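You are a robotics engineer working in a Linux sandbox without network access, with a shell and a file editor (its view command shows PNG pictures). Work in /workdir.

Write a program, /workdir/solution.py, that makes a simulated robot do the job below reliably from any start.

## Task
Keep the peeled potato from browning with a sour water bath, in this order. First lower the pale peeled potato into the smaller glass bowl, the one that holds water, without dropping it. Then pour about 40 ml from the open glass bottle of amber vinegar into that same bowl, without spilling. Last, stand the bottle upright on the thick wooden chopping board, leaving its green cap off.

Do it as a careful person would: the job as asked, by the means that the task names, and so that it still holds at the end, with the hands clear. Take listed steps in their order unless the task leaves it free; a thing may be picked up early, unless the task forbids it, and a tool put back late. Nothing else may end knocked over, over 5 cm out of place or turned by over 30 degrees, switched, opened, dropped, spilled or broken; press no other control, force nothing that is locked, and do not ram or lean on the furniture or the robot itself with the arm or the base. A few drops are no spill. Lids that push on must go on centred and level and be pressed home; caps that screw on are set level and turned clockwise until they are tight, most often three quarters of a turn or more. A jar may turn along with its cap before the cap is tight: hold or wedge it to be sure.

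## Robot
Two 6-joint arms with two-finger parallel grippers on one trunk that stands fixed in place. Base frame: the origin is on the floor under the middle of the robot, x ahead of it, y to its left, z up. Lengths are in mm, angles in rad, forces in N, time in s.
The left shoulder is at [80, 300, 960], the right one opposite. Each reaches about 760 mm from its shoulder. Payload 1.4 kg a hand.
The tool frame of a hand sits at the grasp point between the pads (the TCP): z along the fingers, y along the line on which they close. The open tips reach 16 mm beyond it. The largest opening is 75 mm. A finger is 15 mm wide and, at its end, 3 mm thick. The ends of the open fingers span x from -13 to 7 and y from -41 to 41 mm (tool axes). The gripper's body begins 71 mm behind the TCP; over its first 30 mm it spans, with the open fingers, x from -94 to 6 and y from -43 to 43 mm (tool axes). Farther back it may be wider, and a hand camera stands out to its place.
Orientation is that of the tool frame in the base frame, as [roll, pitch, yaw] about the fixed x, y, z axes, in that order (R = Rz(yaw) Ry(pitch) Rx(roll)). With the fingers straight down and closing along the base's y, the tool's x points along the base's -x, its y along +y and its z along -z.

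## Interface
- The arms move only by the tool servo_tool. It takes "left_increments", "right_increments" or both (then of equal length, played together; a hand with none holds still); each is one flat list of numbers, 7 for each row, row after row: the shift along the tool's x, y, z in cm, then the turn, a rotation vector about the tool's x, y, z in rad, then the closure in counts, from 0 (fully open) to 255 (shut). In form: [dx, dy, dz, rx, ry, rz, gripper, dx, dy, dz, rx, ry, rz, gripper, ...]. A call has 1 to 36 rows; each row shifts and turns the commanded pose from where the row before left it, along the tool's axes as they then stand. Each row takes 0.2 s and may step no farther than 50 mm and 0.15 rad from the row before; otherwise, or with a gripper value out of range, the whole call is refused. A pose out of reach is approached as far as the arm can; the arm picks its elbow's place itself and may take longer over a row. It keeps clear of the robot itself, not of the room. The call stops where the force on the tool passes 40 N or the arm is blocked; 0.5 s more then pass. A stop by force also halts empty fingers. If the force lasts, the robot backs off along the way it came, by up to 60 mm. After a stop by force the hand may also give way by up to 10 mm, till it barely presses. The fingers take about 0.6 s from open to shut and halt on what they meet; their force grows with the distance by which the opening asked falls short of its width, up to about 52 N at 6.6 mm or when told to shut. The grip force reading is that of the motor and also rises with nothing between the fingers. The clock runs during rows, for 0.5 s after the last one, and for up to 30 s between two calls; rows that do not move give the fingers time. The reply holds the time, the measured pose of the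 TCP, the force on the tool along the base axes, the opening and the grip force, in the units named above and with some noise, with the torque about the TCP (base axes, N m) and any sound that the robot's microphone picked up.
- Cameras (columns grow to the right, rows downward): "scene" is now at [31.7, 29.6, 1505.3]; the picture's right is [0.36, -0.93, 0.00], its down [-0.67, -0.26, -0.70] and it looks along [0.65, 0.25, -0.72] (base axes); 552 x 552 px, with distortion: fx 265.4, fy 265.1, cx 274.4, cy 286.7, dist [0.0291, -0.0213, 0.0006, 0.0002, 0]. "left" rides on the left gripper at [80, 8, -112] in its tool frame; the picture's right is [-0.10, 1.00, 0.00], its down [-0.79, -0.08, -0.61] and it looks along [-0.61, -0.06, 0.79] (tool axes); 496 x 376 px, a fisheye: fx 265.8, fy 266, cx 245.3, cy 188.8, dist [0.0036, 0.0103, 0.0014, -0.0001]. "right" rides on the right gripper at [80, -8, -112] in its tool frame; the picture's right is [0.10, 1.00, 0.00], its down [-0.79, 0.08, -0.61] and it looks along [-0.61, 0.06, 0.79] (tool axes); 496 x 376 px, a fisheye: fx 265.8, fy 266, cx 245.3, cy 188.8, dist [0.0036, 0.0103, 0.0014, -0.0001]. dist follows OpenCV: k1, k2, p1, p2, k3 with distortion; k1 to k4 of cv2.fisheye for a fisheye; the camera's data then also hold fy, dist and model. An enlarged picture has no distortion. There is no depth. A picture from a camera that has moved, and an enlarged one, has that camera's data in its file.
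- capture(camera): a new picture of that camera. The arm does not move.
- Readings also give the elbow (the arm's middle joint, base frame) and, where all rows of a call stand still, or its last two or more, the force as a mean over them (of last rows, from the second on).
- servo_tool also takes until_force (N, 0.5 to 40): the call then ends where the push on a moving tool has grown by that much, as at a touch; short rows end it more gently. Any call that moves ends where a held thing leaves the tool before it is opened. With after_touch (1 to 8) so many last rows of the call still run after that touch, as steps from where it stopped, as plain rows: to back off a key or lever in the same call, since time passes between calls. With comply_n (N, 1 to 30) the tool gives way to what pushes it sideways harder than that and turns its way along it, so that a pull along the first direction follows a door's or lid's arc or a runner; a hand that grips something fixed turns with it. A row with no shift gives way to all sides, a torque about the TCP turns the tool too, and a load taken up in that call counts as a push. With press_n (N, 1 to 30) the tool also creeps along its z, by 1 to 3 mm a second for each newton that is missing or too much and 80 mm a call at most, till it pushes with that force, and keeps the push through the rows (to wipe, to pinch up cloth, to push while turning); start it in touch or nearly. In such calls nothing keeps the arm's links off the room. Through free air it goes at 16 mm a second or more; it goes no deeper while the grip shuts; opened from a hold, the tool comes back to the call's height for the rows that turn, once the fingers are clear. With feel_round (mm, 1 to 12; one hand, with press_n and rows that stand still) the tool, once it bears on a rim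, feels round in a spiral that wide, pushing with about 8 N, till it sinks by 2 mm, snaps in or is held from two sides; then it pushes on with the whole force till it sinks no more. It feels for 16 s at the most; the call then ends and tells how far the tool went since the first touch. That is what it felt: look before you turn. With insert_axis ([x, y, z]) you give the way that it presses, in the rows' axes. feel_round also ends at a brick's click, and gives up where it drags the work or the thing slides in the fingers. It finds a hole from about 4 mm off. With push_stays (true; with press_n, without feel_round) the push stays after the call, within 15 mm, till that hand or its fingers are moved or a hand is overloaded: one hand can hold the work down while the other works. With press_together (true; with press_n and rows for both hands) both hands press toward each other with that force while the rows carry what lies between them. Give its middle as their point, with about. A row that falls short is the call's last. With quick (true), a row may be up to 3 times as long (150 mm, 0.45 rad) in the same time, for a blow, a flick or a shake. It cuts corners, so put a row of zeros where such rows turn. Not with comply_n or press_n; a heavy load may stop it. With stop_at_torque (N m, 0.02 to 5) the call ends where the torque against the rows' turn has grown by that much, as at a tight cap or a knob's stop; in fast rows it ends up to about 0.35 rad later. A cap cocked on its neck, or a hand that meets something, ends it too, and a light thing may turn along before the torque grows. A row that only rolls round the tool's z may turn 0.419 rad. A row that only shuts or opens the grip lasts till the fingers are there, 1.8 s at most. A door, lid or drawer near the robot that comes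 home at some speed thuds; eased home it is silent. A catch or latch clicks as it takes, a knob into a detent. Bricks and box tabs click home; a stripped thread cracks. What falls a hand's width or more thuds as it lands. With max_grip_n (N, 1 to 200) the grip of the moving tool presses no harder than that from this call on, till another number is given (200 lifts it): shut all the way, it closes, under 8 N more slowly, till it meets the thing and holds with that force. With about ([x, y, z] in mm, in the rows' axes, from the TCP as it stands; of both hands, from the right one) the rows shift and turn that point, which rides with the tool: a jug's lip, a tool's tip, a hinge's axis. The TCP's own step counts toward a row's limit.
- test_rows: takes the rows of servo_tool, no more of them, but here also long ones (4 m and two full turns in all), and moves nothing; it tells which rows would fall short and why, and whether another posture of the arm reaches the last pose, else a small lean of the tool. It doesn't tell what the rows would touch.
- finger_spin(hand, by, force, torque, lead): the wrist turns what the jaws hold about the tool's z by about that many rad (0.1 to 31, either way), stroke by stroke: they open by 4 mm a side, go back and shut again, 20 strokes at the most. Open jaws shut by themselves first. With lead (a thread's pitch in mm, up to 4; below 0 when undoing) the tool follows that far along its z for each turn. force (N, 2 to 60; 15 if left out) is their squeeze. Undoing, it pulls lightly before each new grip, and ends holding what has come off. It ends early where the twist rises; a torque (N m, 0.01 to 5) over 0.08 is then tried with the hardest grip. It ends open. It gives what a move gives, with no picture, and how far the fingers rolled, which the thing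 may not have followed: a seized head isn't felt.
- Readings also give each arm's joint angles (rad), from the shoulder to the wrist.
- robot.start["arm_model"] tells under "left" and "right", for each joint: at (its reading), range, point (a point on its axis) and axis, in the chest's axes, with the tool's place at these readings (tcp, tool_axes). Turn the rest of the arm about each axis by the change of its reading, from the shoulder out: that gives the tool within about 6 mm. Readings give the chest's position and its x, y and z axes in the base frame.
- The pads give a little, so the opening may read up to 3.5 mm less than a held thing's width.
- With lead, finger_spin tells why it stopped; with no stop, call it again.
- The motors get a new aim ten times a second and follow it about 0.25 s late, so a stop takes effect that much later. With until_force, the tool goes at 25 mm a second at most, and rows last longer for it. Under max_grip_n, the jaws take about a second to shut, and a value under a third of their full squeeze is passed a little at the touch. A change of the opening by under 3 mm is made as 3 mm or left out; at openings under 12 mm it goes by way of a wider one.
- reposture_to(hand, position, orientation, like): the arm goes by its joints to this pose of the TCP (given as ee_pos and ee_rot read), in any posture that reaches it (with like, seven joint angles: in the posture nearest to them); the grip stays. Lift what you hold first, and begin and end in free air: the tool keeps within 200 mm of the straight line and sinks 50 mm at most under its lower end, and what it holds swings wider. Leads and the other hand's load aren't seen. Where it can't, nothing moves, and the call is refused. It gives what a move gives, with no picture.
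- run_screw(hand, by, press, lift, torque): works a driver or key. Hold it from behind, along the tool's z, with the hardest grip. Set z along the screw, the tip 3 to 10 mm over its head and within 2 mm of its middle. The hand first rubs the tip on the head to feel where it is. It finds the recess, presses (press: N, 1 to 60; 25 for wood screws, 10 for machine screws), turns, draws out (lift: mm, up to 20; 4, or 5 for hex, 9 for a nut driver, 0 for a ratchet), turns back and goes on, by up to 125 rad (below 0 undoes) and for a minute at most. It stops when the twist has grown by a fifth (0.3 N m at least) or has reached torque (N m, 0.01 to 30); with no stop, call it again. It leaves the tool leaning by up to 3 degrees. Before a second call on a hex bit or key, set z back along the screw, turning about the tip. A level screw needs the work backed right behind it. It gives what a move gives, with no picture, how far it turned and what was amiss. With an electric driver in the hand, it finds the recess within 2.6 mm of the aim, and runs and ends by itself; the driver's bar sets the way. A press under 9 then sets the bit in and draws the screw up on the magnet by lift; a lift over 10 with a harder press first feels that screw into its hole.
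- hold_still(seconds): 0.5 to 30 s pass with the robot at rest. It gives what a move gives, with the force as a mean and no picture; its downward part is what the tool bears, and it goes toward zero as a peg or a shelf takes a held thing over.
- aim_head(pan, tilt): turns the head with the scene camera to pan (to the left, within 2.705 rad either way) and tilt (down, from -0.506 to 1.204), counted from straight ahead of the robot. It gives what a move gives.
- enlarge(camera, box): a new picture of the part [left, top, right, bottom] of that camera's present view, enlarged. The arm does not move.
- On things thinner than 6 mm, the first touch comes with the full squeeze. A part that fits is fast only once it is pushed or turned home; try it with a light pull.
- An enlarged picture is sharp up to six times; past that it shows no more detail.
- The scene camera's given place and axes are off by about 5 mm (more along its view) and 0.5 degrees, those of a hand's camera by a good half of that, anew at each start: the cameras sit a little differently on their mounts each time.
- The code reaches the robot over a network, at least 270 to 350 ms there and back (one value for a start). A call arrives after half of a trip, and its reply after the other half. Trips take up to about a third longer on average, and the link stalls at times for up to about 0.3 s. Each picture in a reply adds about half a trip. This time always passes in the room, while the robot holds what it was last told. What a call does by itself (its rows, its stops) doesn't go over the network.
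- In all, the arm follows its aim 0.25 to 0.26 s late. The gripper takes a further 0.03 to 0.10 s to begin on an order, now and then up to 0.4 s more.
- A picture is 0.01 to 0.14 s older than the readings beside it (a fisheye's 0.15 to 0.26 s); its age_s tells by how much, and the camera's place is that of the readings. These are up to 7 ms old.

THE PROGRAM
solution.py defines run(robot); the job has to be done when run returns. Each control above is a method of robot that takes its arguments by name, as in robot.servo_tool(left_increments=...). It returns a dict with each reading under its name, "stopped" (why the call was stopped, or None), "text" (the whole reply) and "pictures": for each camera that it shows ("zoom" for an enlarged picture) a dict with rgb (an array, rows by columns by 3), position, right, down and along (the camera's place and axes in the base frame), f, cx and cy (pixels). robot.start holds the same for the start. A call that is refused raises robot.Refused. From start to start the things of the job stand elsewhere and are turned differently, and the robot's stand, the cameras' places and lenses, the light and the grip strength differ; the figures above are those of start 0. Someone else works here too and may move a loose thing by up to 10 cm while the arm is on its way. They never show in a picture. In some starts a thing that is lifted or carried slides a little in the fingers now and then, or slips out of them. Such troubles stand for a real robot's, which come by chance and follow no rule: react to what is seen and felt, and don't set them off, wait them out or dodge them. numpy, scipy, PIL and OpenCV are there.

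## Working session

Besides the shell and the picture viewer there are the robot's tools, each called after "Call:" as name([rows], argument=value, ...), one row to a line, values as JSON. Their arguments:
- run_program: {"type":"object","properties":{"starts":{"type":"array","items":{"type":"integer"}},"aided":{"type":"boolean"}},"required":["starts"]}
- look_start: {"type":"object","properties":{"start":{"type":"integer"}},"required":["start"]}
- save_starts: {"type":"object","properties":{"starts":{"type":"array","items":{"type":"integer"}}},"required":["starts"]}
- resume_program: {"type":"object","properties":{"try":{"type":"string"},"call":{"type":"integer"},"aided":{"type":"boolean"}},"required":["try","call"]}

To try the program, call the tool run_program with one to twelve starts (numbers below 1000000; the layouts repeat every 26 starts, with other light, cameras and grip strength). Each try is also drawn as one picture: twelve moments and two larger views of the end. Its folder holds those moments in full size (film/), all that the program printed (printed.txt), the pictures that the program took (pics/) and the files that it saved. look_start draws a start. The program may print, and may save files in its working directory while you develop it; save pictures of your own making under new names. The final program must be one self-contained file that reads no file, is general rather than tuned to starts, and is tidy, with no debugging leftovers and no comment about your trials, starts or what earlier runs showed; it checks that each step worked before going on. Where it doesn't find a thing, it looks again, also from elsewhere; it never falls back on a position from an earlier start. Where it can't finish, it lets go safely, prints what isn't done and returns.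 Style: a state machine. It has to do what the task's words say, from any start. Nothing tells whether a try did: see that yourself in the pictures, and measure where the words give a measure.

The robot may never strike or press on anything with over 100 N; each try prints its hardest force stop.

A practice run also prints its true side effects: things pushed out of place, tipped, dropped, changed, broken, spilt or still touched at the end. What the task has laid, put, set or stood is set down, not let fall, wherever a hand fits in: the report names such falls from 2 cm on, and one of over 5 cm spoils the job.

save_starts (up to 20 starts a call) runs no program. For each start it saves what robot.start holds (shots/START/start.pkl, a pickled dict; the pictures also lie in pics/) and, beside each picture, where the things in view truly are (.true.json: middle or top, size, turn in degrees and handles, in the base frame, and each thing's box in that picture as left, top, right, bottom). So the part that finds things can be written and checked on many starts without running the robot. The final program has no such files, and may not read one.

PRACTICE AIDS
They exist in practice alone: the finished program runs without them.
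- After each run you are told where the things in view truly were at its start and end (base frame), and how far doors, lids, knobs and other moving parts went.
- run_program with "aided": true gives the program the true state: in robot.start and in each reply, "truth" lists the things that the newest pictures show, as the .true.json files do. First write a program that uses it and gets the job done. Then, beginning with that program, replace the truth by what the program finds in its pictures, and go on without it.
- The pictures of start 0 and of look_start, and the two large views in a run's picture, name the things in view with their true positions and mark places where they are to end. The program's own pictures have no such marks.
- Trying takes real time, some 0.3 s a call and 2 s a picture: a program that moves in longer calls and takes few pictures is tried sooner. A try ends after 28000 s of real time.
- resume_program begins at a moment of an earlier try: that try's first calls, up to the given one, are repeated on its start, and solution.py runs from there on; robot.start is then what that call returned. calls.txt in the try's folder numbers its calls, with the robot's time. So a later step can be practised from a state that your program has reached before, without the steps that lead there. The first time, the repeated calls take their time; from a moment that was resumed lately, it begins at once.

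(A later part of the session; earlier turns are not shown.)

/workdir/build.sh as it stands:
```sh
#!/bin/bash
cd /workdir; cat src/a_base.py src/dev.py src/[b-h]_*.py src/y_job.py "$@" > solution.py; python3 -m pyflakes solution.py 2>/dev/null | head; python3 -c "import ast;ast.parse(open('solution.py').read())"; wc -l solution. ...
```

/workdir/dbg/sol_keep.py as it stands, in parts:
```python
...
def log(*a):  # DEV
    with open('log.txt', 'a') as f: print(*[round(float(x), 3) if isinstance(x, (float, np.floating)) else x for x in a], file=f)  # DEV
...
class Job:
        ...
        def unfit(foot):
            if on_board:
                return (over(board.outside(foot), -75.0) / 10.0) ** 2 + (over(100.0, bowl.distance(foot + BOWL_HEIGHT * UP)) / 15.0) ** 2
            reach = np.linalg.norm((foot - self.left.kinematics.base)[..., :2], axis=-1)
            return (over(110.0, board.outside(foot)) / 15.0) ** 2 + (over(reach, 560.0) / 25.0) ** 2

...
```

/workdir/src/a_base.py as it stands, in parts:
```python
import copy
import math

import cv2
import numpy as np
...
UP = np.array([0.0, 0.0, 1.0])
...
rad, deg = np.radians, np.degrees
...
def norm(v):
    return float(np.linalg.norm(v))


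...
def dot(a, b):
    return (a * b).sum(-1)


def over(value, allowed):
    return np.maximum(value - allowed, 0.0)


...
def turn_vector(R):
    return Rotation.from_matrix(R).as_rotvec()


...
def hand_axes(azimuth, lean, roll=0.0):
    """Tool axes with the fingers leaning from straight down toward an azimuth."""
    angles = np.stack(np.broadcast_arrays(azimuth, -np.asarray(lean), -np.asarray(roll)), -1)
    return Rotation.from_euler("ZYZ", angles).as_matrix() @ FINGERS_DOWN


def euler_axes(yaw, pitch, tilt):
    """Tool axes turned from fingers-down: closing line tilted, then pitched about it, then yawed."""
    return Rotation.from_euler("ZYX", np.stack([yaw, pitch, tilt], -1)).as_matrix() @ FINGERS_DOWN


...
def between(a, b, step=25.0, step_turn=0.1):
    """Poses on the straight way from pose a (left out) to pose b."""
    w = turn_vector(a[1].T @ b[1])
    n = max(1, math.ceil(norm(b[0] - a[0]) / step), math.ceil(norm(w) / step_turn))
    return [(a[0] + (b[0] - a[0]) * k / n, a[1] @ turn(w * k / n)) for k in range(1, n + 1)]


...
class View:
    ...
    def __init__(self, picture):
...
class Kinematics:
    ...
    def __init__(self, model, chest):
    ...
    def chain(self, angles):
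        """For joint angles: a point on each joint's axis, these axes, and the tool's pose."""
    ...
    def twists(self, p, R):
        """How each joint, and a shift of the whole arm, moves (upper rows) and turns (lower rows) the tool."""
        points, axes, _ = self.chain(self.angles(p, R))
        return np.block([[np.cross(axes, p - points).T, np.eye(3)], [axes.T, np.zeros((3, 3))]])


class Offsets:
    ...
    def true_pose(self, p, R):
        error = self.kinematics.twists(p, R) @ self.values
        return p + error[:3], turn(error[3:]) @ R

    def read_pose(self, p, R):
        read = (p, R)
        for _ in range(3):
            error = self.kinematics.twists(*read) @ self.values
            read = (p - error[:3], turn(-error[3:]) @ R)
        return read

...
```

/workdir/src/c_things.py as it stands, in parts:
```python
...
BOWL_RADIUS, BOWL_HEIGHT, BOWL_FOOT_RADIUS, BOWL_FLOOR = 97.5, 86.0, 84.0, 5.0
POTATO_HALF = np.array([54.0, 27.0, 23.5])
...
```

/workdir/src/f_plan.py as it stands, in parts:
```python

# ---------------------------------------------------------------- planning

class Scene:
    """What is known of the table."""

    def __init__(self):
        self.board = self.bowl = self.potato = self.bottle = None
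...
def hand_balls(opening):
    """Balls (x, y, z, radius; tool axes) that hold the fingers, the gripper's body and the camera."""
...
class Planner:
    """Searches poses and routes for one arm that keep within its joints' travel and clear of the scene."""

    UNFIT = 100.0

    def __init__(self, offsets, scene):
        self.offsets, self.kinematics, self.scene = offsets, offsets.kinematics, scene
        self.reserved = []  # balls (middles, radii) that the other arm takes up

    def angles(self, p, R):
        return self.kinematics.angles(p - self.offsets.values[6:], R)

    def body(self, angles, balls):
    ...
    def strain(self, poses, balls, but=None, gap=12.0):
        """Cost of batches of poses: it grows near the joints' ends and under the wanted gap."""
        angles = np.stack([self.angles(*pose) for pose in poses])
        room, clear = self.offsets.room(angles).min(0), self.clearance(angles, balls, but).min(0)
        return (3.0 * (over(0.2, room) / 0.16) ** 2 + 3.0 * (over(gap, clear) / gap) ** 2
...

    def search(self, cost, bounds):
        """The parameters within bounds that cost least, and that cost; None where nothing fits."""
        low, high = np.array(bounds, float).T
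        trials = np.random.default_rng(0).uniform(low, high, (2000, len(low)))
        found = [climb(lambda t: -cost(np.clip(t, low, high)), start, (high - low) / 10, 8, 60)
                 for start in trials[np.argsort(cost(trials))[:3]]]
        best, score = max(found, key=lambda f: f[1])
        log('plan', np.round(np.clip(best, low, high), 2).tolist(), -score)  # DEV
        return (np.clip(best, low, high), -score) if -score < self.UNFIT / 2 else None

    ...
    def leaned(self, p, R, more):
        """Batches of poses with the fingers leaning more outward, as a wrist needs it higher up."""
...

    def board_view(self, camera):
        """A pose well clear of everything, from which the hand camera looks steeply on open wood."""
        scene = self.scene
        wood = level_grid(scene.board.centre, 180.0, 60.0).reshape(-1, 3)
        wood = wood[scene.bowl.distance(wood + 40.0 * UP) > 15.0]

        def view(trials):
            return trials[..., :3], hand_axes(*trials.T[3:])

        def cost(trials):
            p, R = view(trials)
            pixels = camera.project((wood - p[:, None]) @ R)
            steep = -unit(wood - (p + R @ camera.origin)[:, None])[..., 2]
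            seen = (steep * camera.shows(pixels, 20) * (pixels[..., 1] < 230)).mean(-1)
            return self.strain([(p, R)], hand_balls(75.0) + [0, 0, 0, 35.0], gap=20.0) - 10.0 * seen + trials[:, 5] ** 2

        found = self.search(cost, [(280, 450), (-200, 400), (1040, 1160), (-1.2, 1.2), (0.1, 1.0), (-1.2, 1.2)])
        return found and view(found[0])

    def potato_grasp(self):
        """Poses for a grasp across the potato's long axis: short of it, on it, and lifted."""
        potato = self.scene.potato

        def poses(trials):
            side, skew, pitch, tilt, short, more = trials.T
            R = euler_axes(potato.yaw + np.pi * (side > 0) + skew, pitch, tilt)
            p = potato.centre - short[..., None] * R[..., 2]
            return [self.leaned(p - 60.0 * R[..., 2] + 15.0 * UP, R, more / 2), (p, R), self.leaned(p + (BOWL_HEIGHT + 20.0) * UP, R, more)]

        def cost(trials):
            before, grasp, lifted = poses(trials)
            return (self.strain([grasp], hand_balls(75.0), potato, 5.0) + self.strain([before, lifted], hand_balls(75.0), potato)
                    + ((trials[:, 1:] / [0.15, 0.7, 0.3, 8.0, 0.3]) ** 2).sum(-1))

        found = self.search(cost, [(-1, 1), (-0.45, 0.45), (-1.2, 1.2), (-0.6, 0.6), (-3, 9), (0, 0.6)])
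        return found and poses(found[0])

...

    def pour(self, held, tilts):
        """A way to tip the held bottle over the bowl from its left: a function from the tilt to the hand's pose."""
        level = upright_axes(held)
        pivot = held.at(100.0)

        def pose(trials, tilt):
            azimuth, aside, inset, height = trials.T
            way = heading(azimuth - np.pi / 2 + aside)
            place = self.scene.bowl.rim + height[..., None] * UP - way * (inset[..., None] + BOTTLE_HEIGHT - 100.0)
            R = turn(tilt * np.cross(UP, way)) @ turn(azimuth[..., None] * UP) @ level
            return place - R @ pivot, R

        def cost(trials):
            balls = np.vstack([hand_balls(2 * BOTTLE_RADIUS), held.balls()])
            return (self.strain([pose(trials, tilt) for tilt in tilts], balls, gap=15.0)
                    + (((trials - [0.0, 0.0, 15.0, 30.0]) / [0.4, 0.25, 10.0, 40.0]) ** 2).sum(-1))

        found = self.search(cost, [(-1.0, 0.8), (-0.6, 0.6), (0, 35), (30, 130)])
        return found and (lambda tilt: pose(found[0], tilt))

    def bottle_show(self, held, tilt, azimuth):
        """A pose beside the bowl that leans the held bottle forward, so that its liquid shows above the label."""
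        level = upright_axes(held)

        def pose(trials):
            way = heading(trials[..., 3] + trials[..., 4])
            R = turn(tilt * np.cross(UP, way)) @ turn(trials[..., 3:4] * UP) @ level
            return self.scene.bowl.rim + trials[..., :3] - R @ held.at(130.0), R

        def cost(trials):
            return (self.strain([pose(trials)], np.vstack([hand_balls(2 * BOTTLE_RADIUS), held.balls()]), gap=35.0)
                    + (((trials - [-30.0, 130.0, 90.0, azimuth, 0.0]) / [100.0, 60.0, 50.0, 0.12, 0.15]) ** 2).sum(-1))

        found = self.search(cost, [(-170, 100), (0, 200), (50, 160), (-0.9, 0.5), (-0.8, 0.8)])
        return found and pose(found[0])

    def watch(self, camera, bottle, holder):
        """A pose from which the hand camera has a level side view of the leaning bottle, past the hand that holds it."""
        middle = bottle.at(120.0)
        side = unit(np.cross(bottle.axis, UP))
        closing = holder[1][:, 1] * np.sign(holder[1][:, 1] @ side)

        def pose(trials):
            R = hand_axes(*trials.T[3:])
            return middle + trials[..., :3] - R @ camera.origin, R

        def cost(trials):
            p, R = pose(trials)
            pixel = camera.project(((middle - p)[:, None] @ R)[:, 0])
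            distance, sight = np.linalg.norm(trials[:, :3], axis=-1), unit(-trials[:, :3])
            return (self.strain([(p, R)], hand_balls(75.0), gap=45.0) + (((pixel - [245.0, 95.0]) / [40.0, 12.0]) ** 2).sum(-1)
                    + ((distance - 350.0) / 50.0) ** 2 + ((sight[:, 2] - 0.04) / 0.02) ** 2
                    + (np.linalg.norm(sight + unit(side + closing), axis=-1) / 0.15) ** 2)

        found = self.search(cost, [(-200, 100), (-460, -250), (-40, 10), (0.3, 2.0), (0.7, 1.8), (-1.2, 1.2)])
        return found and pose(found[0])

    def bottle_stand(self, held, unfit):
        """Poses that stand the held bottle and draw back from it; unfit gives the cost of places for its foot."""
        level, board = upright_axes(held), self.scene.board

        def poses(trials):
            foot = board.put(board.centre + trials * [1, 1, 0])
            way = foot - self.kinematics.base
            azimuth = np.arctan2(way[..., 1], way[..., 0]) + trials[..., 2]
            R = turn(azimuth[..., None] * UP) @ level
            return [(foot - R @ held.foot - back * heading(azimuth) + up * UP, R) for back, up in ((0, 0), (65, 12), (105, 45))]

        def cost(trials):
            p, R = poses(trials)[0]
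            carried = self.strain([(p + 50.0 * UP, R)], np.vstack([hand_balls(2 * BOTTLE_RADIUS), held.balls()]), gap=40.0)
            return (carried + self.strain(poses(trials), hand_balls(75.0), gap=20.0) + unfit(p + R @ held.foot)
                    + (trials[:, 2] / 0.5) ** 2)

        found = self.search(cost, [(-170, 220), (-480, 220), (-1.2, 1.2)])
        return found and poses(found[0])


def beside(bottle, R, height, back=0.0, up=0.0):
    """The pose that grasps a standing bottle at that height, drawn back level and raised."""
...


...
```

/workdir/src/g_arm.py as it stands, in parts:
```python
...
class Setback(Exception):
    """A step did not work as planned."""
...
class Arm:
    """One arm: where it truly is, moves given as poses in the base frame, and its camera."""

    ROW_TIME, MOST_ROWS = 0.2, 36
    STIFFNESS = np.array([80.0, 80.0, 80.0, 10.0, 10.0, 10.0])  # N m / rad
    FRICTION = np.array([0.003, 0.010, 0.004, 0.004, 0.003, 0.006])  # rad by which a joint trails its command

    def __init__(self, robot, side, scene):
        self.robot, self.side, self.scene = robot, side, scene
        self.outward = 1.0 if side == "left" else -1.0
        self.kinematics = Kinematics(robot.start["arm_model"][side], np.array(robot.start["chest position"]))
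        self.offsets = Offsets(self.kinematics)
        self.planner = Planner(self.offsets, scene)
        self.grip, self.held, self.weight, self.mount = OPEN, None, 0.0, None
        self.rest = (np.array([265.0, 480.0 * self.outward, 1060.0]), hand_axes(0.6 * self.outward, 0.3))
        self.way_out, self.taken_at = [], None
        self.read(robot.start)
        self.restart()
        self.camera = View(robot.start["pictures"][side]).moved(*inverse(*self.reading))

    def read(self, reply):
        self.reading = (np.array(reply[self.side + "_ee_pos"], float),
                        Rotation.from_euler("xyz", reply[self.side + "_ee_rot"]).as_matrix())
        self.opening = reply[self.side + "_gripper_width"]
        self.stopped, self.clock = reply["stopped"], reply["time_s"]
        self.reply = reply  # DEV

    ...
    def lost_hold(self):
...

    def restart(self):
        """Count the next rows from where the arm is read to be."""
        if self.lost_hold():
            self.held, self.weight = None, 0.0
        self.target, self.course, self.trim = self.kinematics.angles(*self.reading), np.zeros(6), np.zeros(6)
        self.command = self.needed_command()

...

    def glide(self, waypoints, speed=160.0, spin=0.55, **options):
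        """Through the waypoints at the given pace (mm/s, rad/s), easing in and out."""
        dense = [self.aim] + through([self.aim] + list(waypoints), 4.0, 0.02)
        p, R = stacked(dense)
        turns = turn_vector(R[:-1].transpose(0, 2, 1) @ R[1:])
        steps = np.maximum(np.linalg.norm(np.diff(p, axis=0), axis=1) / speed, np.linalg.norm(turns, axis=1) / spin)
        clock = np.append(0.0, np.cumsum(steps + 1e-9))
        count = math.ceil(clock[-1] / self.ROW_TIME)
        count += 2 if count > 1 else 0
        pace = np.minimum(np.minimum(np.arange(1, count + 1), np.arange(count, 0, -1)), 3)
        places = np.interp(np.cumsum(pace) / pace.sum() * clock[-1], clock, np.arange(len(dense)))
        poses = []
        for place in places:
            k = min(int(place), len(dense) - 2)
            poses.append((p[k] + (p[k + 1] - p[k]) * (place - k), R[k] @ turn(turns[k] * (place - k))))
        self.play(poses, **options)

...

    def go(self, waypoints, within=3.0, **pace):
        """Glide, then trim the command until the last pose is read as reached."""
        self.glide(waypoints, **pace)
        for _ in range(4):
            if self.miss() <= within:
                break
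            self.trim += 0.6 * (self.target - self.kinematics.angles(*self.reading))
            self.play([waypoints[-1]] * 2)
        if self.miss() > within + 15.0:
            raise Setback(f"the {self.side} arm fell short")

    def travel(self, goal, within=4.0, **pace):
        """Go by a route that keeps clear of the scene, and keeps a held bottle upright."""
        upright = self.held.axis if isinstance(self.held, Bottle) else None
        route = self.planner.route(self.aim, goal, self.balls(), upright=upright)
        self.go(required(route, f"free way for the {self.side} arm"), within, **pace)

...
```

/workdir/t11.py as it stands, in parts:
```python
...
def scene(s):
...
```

```bash
cd /workdir && cat > ed.py <<'E'
def sub(f,a,b):
    f='/workdir/src/'+f; s=open(f).read(); assert s.count(a)==1,(f,a,s.count(a)); open(f,'w').write(s.replace(a,b))
def span(f,a,z,b):
    """replace from start of a up to (not including) z"""
    f='/workdir/src/'+f; s=open(f).read(); assert s.count(a)==1,(f,a,s.count(a)); i=s.index(a); j=s.index(z,i+1); open(f,'w').write(s[:i]+b+s[j:])
E
python3 - <<'E'
from ed import *
F='f_plan.py'
sub(F,'''    def search(self, cost, bounds):
        """The parameters within bounds that cost least, and that cost; None where nothing fits."""''','''    def search(self, poses, cost, bounds, most=HARD):
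        """The poses for the parameters within bounds that cost least; None where even they cost too much."""''')
sub(F,'''        return (np.clip(best, low, high), -score) if -score < self.UNFIT / 2 else None''','''        return poses(np.clip(best, low, high)) if -score < most else None''')
sub(F,'''    UNFIT = 100.0
''','''    EASY, HARD, UNFIT = 4.0, 50.0, 100.0  # costs
''')
sub(F,'''        found = self.search(cost, [(280, 450), (-200, 400), (1040, 1160), (-1.2, 1.2), (0.1, 1.0), (-1.2, 1.2)])
        return found and view(found[0])''','''        return self.search(view, cost, [(280, 450), (-200, 400), (1040, 1160), (-1.2, 1.2), (0.1, 1.0), (-1.2, 1.2)])''')
span(F,'    def potato_grasp(self):','    def pour(self, held, tilts):','''    def potato_grasp(self, most=HARD):
        """Poses for a grasp across the potato's long axis: well short of it, near it, on it, and lifted."""
        potato = self.scene.potato

        def poses(trials):
            side, skew, pitch, tilt, short, more = trials.T
            R = euler_axes(potato.yaw + np.pi * (side > 0) + skew, pitch, tilt)
            p = potato.centre - short[..., None] * R[..., 2]
            return [self.leaned(p - 60.0 * R[..., 2] + 15.0 * UP, R, more / 2), (p - 38.0 * R[..., 2], R), (p, R),
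                    self.leaned(p + (BOWL_HEIGHT + 20.0) * UP, R, more)]

        def cost(trials):
            before, near, grasp, lifted = poses(trials)
            return (self.strain([grasp], hand_balls(75.0), potato, 6.0) + self.strain([before, near, lifted], hand_balls(75.0), potato)
                    + ((trials[:, 1:] / [0.15, 0.7, 0.3, 8.0, 0.3]) ** 2).sum(-1))

        return self.search(poses, cost, [(-1, 1), (-0.45, 0.45), (-1.2, -0.3), (-0.6, 0.6), (-3, 9), (0, 0.6)], most)

    def potato_release(self, held, place, reach, unfit):
        """Poses above and on a spot near the place, for the held potato; unfit gives the cost of its middle and long axis."""
        def poses(trials):
            R = euler_axes(*trials.T[:3])
            height = np.linalg.norm((R @ held.axes)[..., 2, :] * POTATO_HALF, axis=-1)
            p = place + np.stack([trials[..., 3], trials[..., 4], height], -1) - R @ held.centre
            return [self.leaned(p + (BOWL_HEIGHT + 20.0) * UP, R, trials[..., 5]), (p, R)]

        def cost(trials):
            above, (p, R) = poses(trials)
            midway, lengthwise = self.leaned(p + 40.0 * UP, R, 0.4 * trials[:, 5]), R @ held.axes[:, 0]
            return (self.strain([above, midway, (p, R)], hand_balls(75.0), self.scene.bowl) + unfit(p + R @ held.centre, lengthwise)
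                    + (lengthwise[:, 2] / 0.25) ** 2 + (trials[:, 5] / 0.3) ** 2)

        return self.search(poses, cost, [(-np.pi, np.pi), (-1.1, 0.3), (-0.8, 0.8), (-reach, reach), (-reach, reach), (0, 0.5)])

    def bottle_grasp(self, most=HARD):
        """The hand's axes, and the height on the bottle, for a grasp on its body from the side."""
        bottle = self.scene.bottle
        way = bottle.foot - self.kinematics.base

        def grasp(trials):
            return hand_axes(math.atan2(way[1], way[0]) + trials[..., 0], trials[..., 1]), trials[..., 2]

        def cost(trials):
            poses = [beside(bottle, *grasp(trials), *off) for off in ((0, 0), (NEAR_BOTTLE, 0), STANDOFF, *BOTTLE_LIFT)]
            usual = (((trials - [0.0, rad(67.0), 90.0]) / [0.5, 0.07, 6.0]) ** 2).sum(-1)
            stretch = (over(0.75, self.angles(*poses[0])[:, 2]) / 0.08) ** 2
            return self.strain(poses, hand_balls(75.0), bottle, 20.0) + usual + stretch

        return self.search(grasp, cost, [(-1.2, 1.2), (rad(60.0), rad(78.0)), (86.0, 112.0)], most)

''')
sub(F,'''        found = self.search(cost, [(-1.0, 0.8), (-0.6, 0.6), (0, 35), (30, 130)])
        return found and (lambda tilt: pose(found[0], tilt))''','''        return self.search(lambda best: partial(pose, best), cost, [(-1.0, 0.8), (-0.6, 0.6), (0, 35), (30, 130)])''')
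sub(F,'''        found = self.search(cost, [(-170, 100), (0, 200), (50, 160), (-0.9, 0.5), (-0.8, 0.8)])
        return found and pose(found[0])''','''        return self.search(pose, cost, [(-170, 100), (0, 200), (50, 160), (-0.9, 0.5), (-0.8, 0.8)])''')
sub(F,'''        found = self.search(cost, [(-200, 100), (-460, -250), (-40, 10), (0.3, 2.0), (0.7, 1.8), (-1.2, 1.2)])
        return found and pose(found[0])''','''        return self.search(pose, cost, [(-200, 100), (-460, -250), (-40, 10), (0.3, 2.0), (0.7, 1.8), (-1.2, 1.2)])''')
sub(F,'''        found = self.search(cost, [(-170, 220), (-480, 220), (-1.2, 1.2)])
        return found and poses(found[0])''','''        return self.search(poses, cost, [(-170, 220), (-480, 220), (-1.2, 1.2)])''')
sub(F,'''# ---------------------------------------------------------------- planning
''','''# ---------------------------------------------------------------- planning

NEAR_BOTTLE, STANDOFF = 60.0, (140.0, 35.0)  # back from the grasp of a bottle, and up
BOTTLE_LIFT = ((11.0, 25.0), (35.0, 60.0), (110.0, 150.0))

''')
sub('a_base.py','import math\n','import math\nfrom functools import partial\n')

G='g_arm.py'
span(G,'    ROW_TIME, MOST_ROWS','    def __init__(self, robot, side','''    ROW_TIME, MOST_ROWS = 0.2, 30
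    STIFFNESS = np.array([80.0, 80.0, 80.0, 10.0, 10.0, 10.0])  # N m / rad
    FRICTION = np.array([0.003, 0.009, 0.006, 0.005, 0.004, 0.005])  # rad by which a joint trails its command
    LOAD_FRICTION = np.array([0.0, 0.0007, 0.001, 0.0011, 0.0, 0.0])  # and more for each newton it bears

''')
sub(G,'''        self.read(robot.start)
        self.restart()
''','''        self.read(robot.start)
        self.restart(np.zeros(6))
''')
sub(G,'''        self.opening = reply[self.side + "_gripper_width"]
        self.stopped, self.clock = reply["stopped"], reply["time_s"]
''','''        self.wrench = np.append(np.array(reply[self.side + "_contact_force"]) / 1000.0, reply[self.side + "_moment"])
        self.opening, self.clock = reply[self.side + "_gripper_width"], reply["time_s"]
''')
span(G,'    def restart(self):','    def glide(','''    def restart(self, wrench):
        """Count the next rows from where the arm is read to be, and from the command that its motors' wrench tells."""
        if self.lost_hold():
            self.held, self.weight = None, 0.0
        self.target, self.course, self.trim = self.kinematics.angles(*self.reading), np.zeros(6), np.zeros(6)
        self.command = self.kinematics.chain(self.target - wrench @ self.kinematics.twists(*self.reading)[:, :6] / self.STIFFNESS)[2]

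    @property
    def aim(self):
        return self.offsets.true_pose(*self.kinematics.chain(self.target)[2])

    def needed_command(self):
        """The pose to command so that the soft joints come to rest at their targets, under the load they bear."""
        points, axes, (p, R) = self.kinematics.chain(self.target)
        load = p + R @ self.held.centre if self.held else p
        sag = dot(axes, np.cross(load - points, -self.weight * UP)) / 1000.0 / self.STIFFNESS
        angles = self.target - sag + self.course * (self.FRICTION + max(self.weight, 0.0) * self.LOAD_FRICTION) + self.trim
        return self.kinematics.chain(np.clip(angles, self.kinematics.low, self.kinematics.high))[2]

    def play(self, poses, weight=None, **options):
        """A row for each pose, while the borne weight (N) changes evenly to the one given."""
        commands = []
        weights = np.linspace(self.weight, self.weight if weight is None else weight, len(poses) + 1)[1:]
        for k, (pose, self.weight) in enumerate(zip(poses, weights), 1):
            angles = self.kinematics.angles(*self.offsets.read_pose(*pose))
            self.target, self.course = angles, np.clip(self.course + (angles - self.target) / 0.008, -1.0, 1.0)
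            commands += between(commands[-1] if commands else self.command, self.needed_command(), 45.0, 0.14)
            if k == len(poses) or len(commands) >= self.MOST_ROWS:
                self.send(commands + self.easing(commands[-1]), **options)
                commands = []
        log('  move', self.side[0], len(poses), self.pose[0], 'err', self.pose[0] - poses[-1][0], deg(turn_vector(self.pose[1] @ poses[-1][1].T)), 'w', self.opening, 't', self.reply['time_s'], 'lead %.0f %.2f' % (norm(self.command[0] - self.reading[0]), norm(turn_vector(self.command[1].T @ self.reading[1]))), 'sync', 1000 * (self.kinematics.angles(*self.reading) - self.wrench @ self.kinematics.twists(*self.reading)[:, :6] / self.STIFFNESS - self.kinematics.angles(*self.command)), *[l for l in self.reply['text'].split('\\n') if 'sound' in l or 'hear' in l])  # DEV
        with open('joints.txt', 'a') as f: print(self.outward, len(poses), self.weight, *self.target, *self.kinematics.angles(*self.reading), *self.kinematics.angles(*self.command), *self.course, *self.trim, file=f)  # DEV

    def easing(self, command):
        """Last commands for a heavily loaded arm: at rest its friction bears part of the load, so the lead can shrink."""
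        if norm(command[0] - self.kinematics.chain(self.target)[2][0]) < 64.0:
            return []
        self.course[1:4] = 0.6
        return [command, self.needed_command()]

    def send(self, commands, **options):
        rows = [[*(R0.T @ (p1 - p0) / 10.0), *turn_vector(R0.T @ R1), self.grip]
                for (p0, R0), (p1, R1) in zip([self.command] + commands, commands)]
        reply = self.robot.servo_tool(**{self.side + "_increments": np.ravel(rows).tolist()}, **options)
        self.command = commands[-1]
        self.read(reply)
        if reply["stopped"] or "out of reach" in reply["text"] or self.lost_hold(): log(' | '.join(l for l in reply['text'].split('\\n') if not l.startswith(('chest', 'left_', 'right_')))[:700], reply['stopped'])  # DEV
        if self.lost_hold():
            raise Setback(f"the {self.side} hand lost its hold")
        if reply["stopped"] or "out of reach" in reply["text"]:
            raise Setback(f"the {self.side} arm was stopped")

''')
span(G,'    def go(self, waypoints','    def travel(','''    def go(self, waypoints, within=3.0, **pace):
        """Glide, then trim the command until the last pose is read as reached. A hand that meets something stops trying."""
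        self.glide(waypoints, **pace)
        before, trim = 45.0, self.trim
        for _ in range(4):
            miss = self.miss()
            if miss <= within or miss > max(0.85 * before, 10.0):
                break
            before, self.trim = miss, self.trim + 0.6 * (self.target - self.kinematics.angles(*self.reading))
            self.play([waypoints[-1]] * 2)
        if self.miss() > within + 12.0:
            raise Setback(f"the {self.side} arm fell short")
        if self.miss() > max(within, 8.0):
            self.trim = trim

''')
E
grep -n "lost_hold\|stopped" src/*.py | grep -v "^src/[xz]"
```

```text
src/g_arm.py:60:    def lost_hold(self):
src/g_arm.py:65:        if self.lost_hold():
src/g_arm.py:109:        if reply["stopped"] or "out of reach" in reply["text"] or self.lost_hold(): log(' | '.join(l for l in reply['text'].split('\n') if not l.startswith(('chest', 'left_', 'right_')))[:700], reply['stopped'])  # DEV
src/g_arm.py:110:        if self.lost_hold():
src/g_arm.py:112:        if reply["stopped"] or "out of reach" in reply["text"]:
src/g_arm.py:113:            raise Setback(f"the {self.side} arm was stopped")
src/y_job.py:310:            if arm.lost_hold() or arm.miss() > 25.0:
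```

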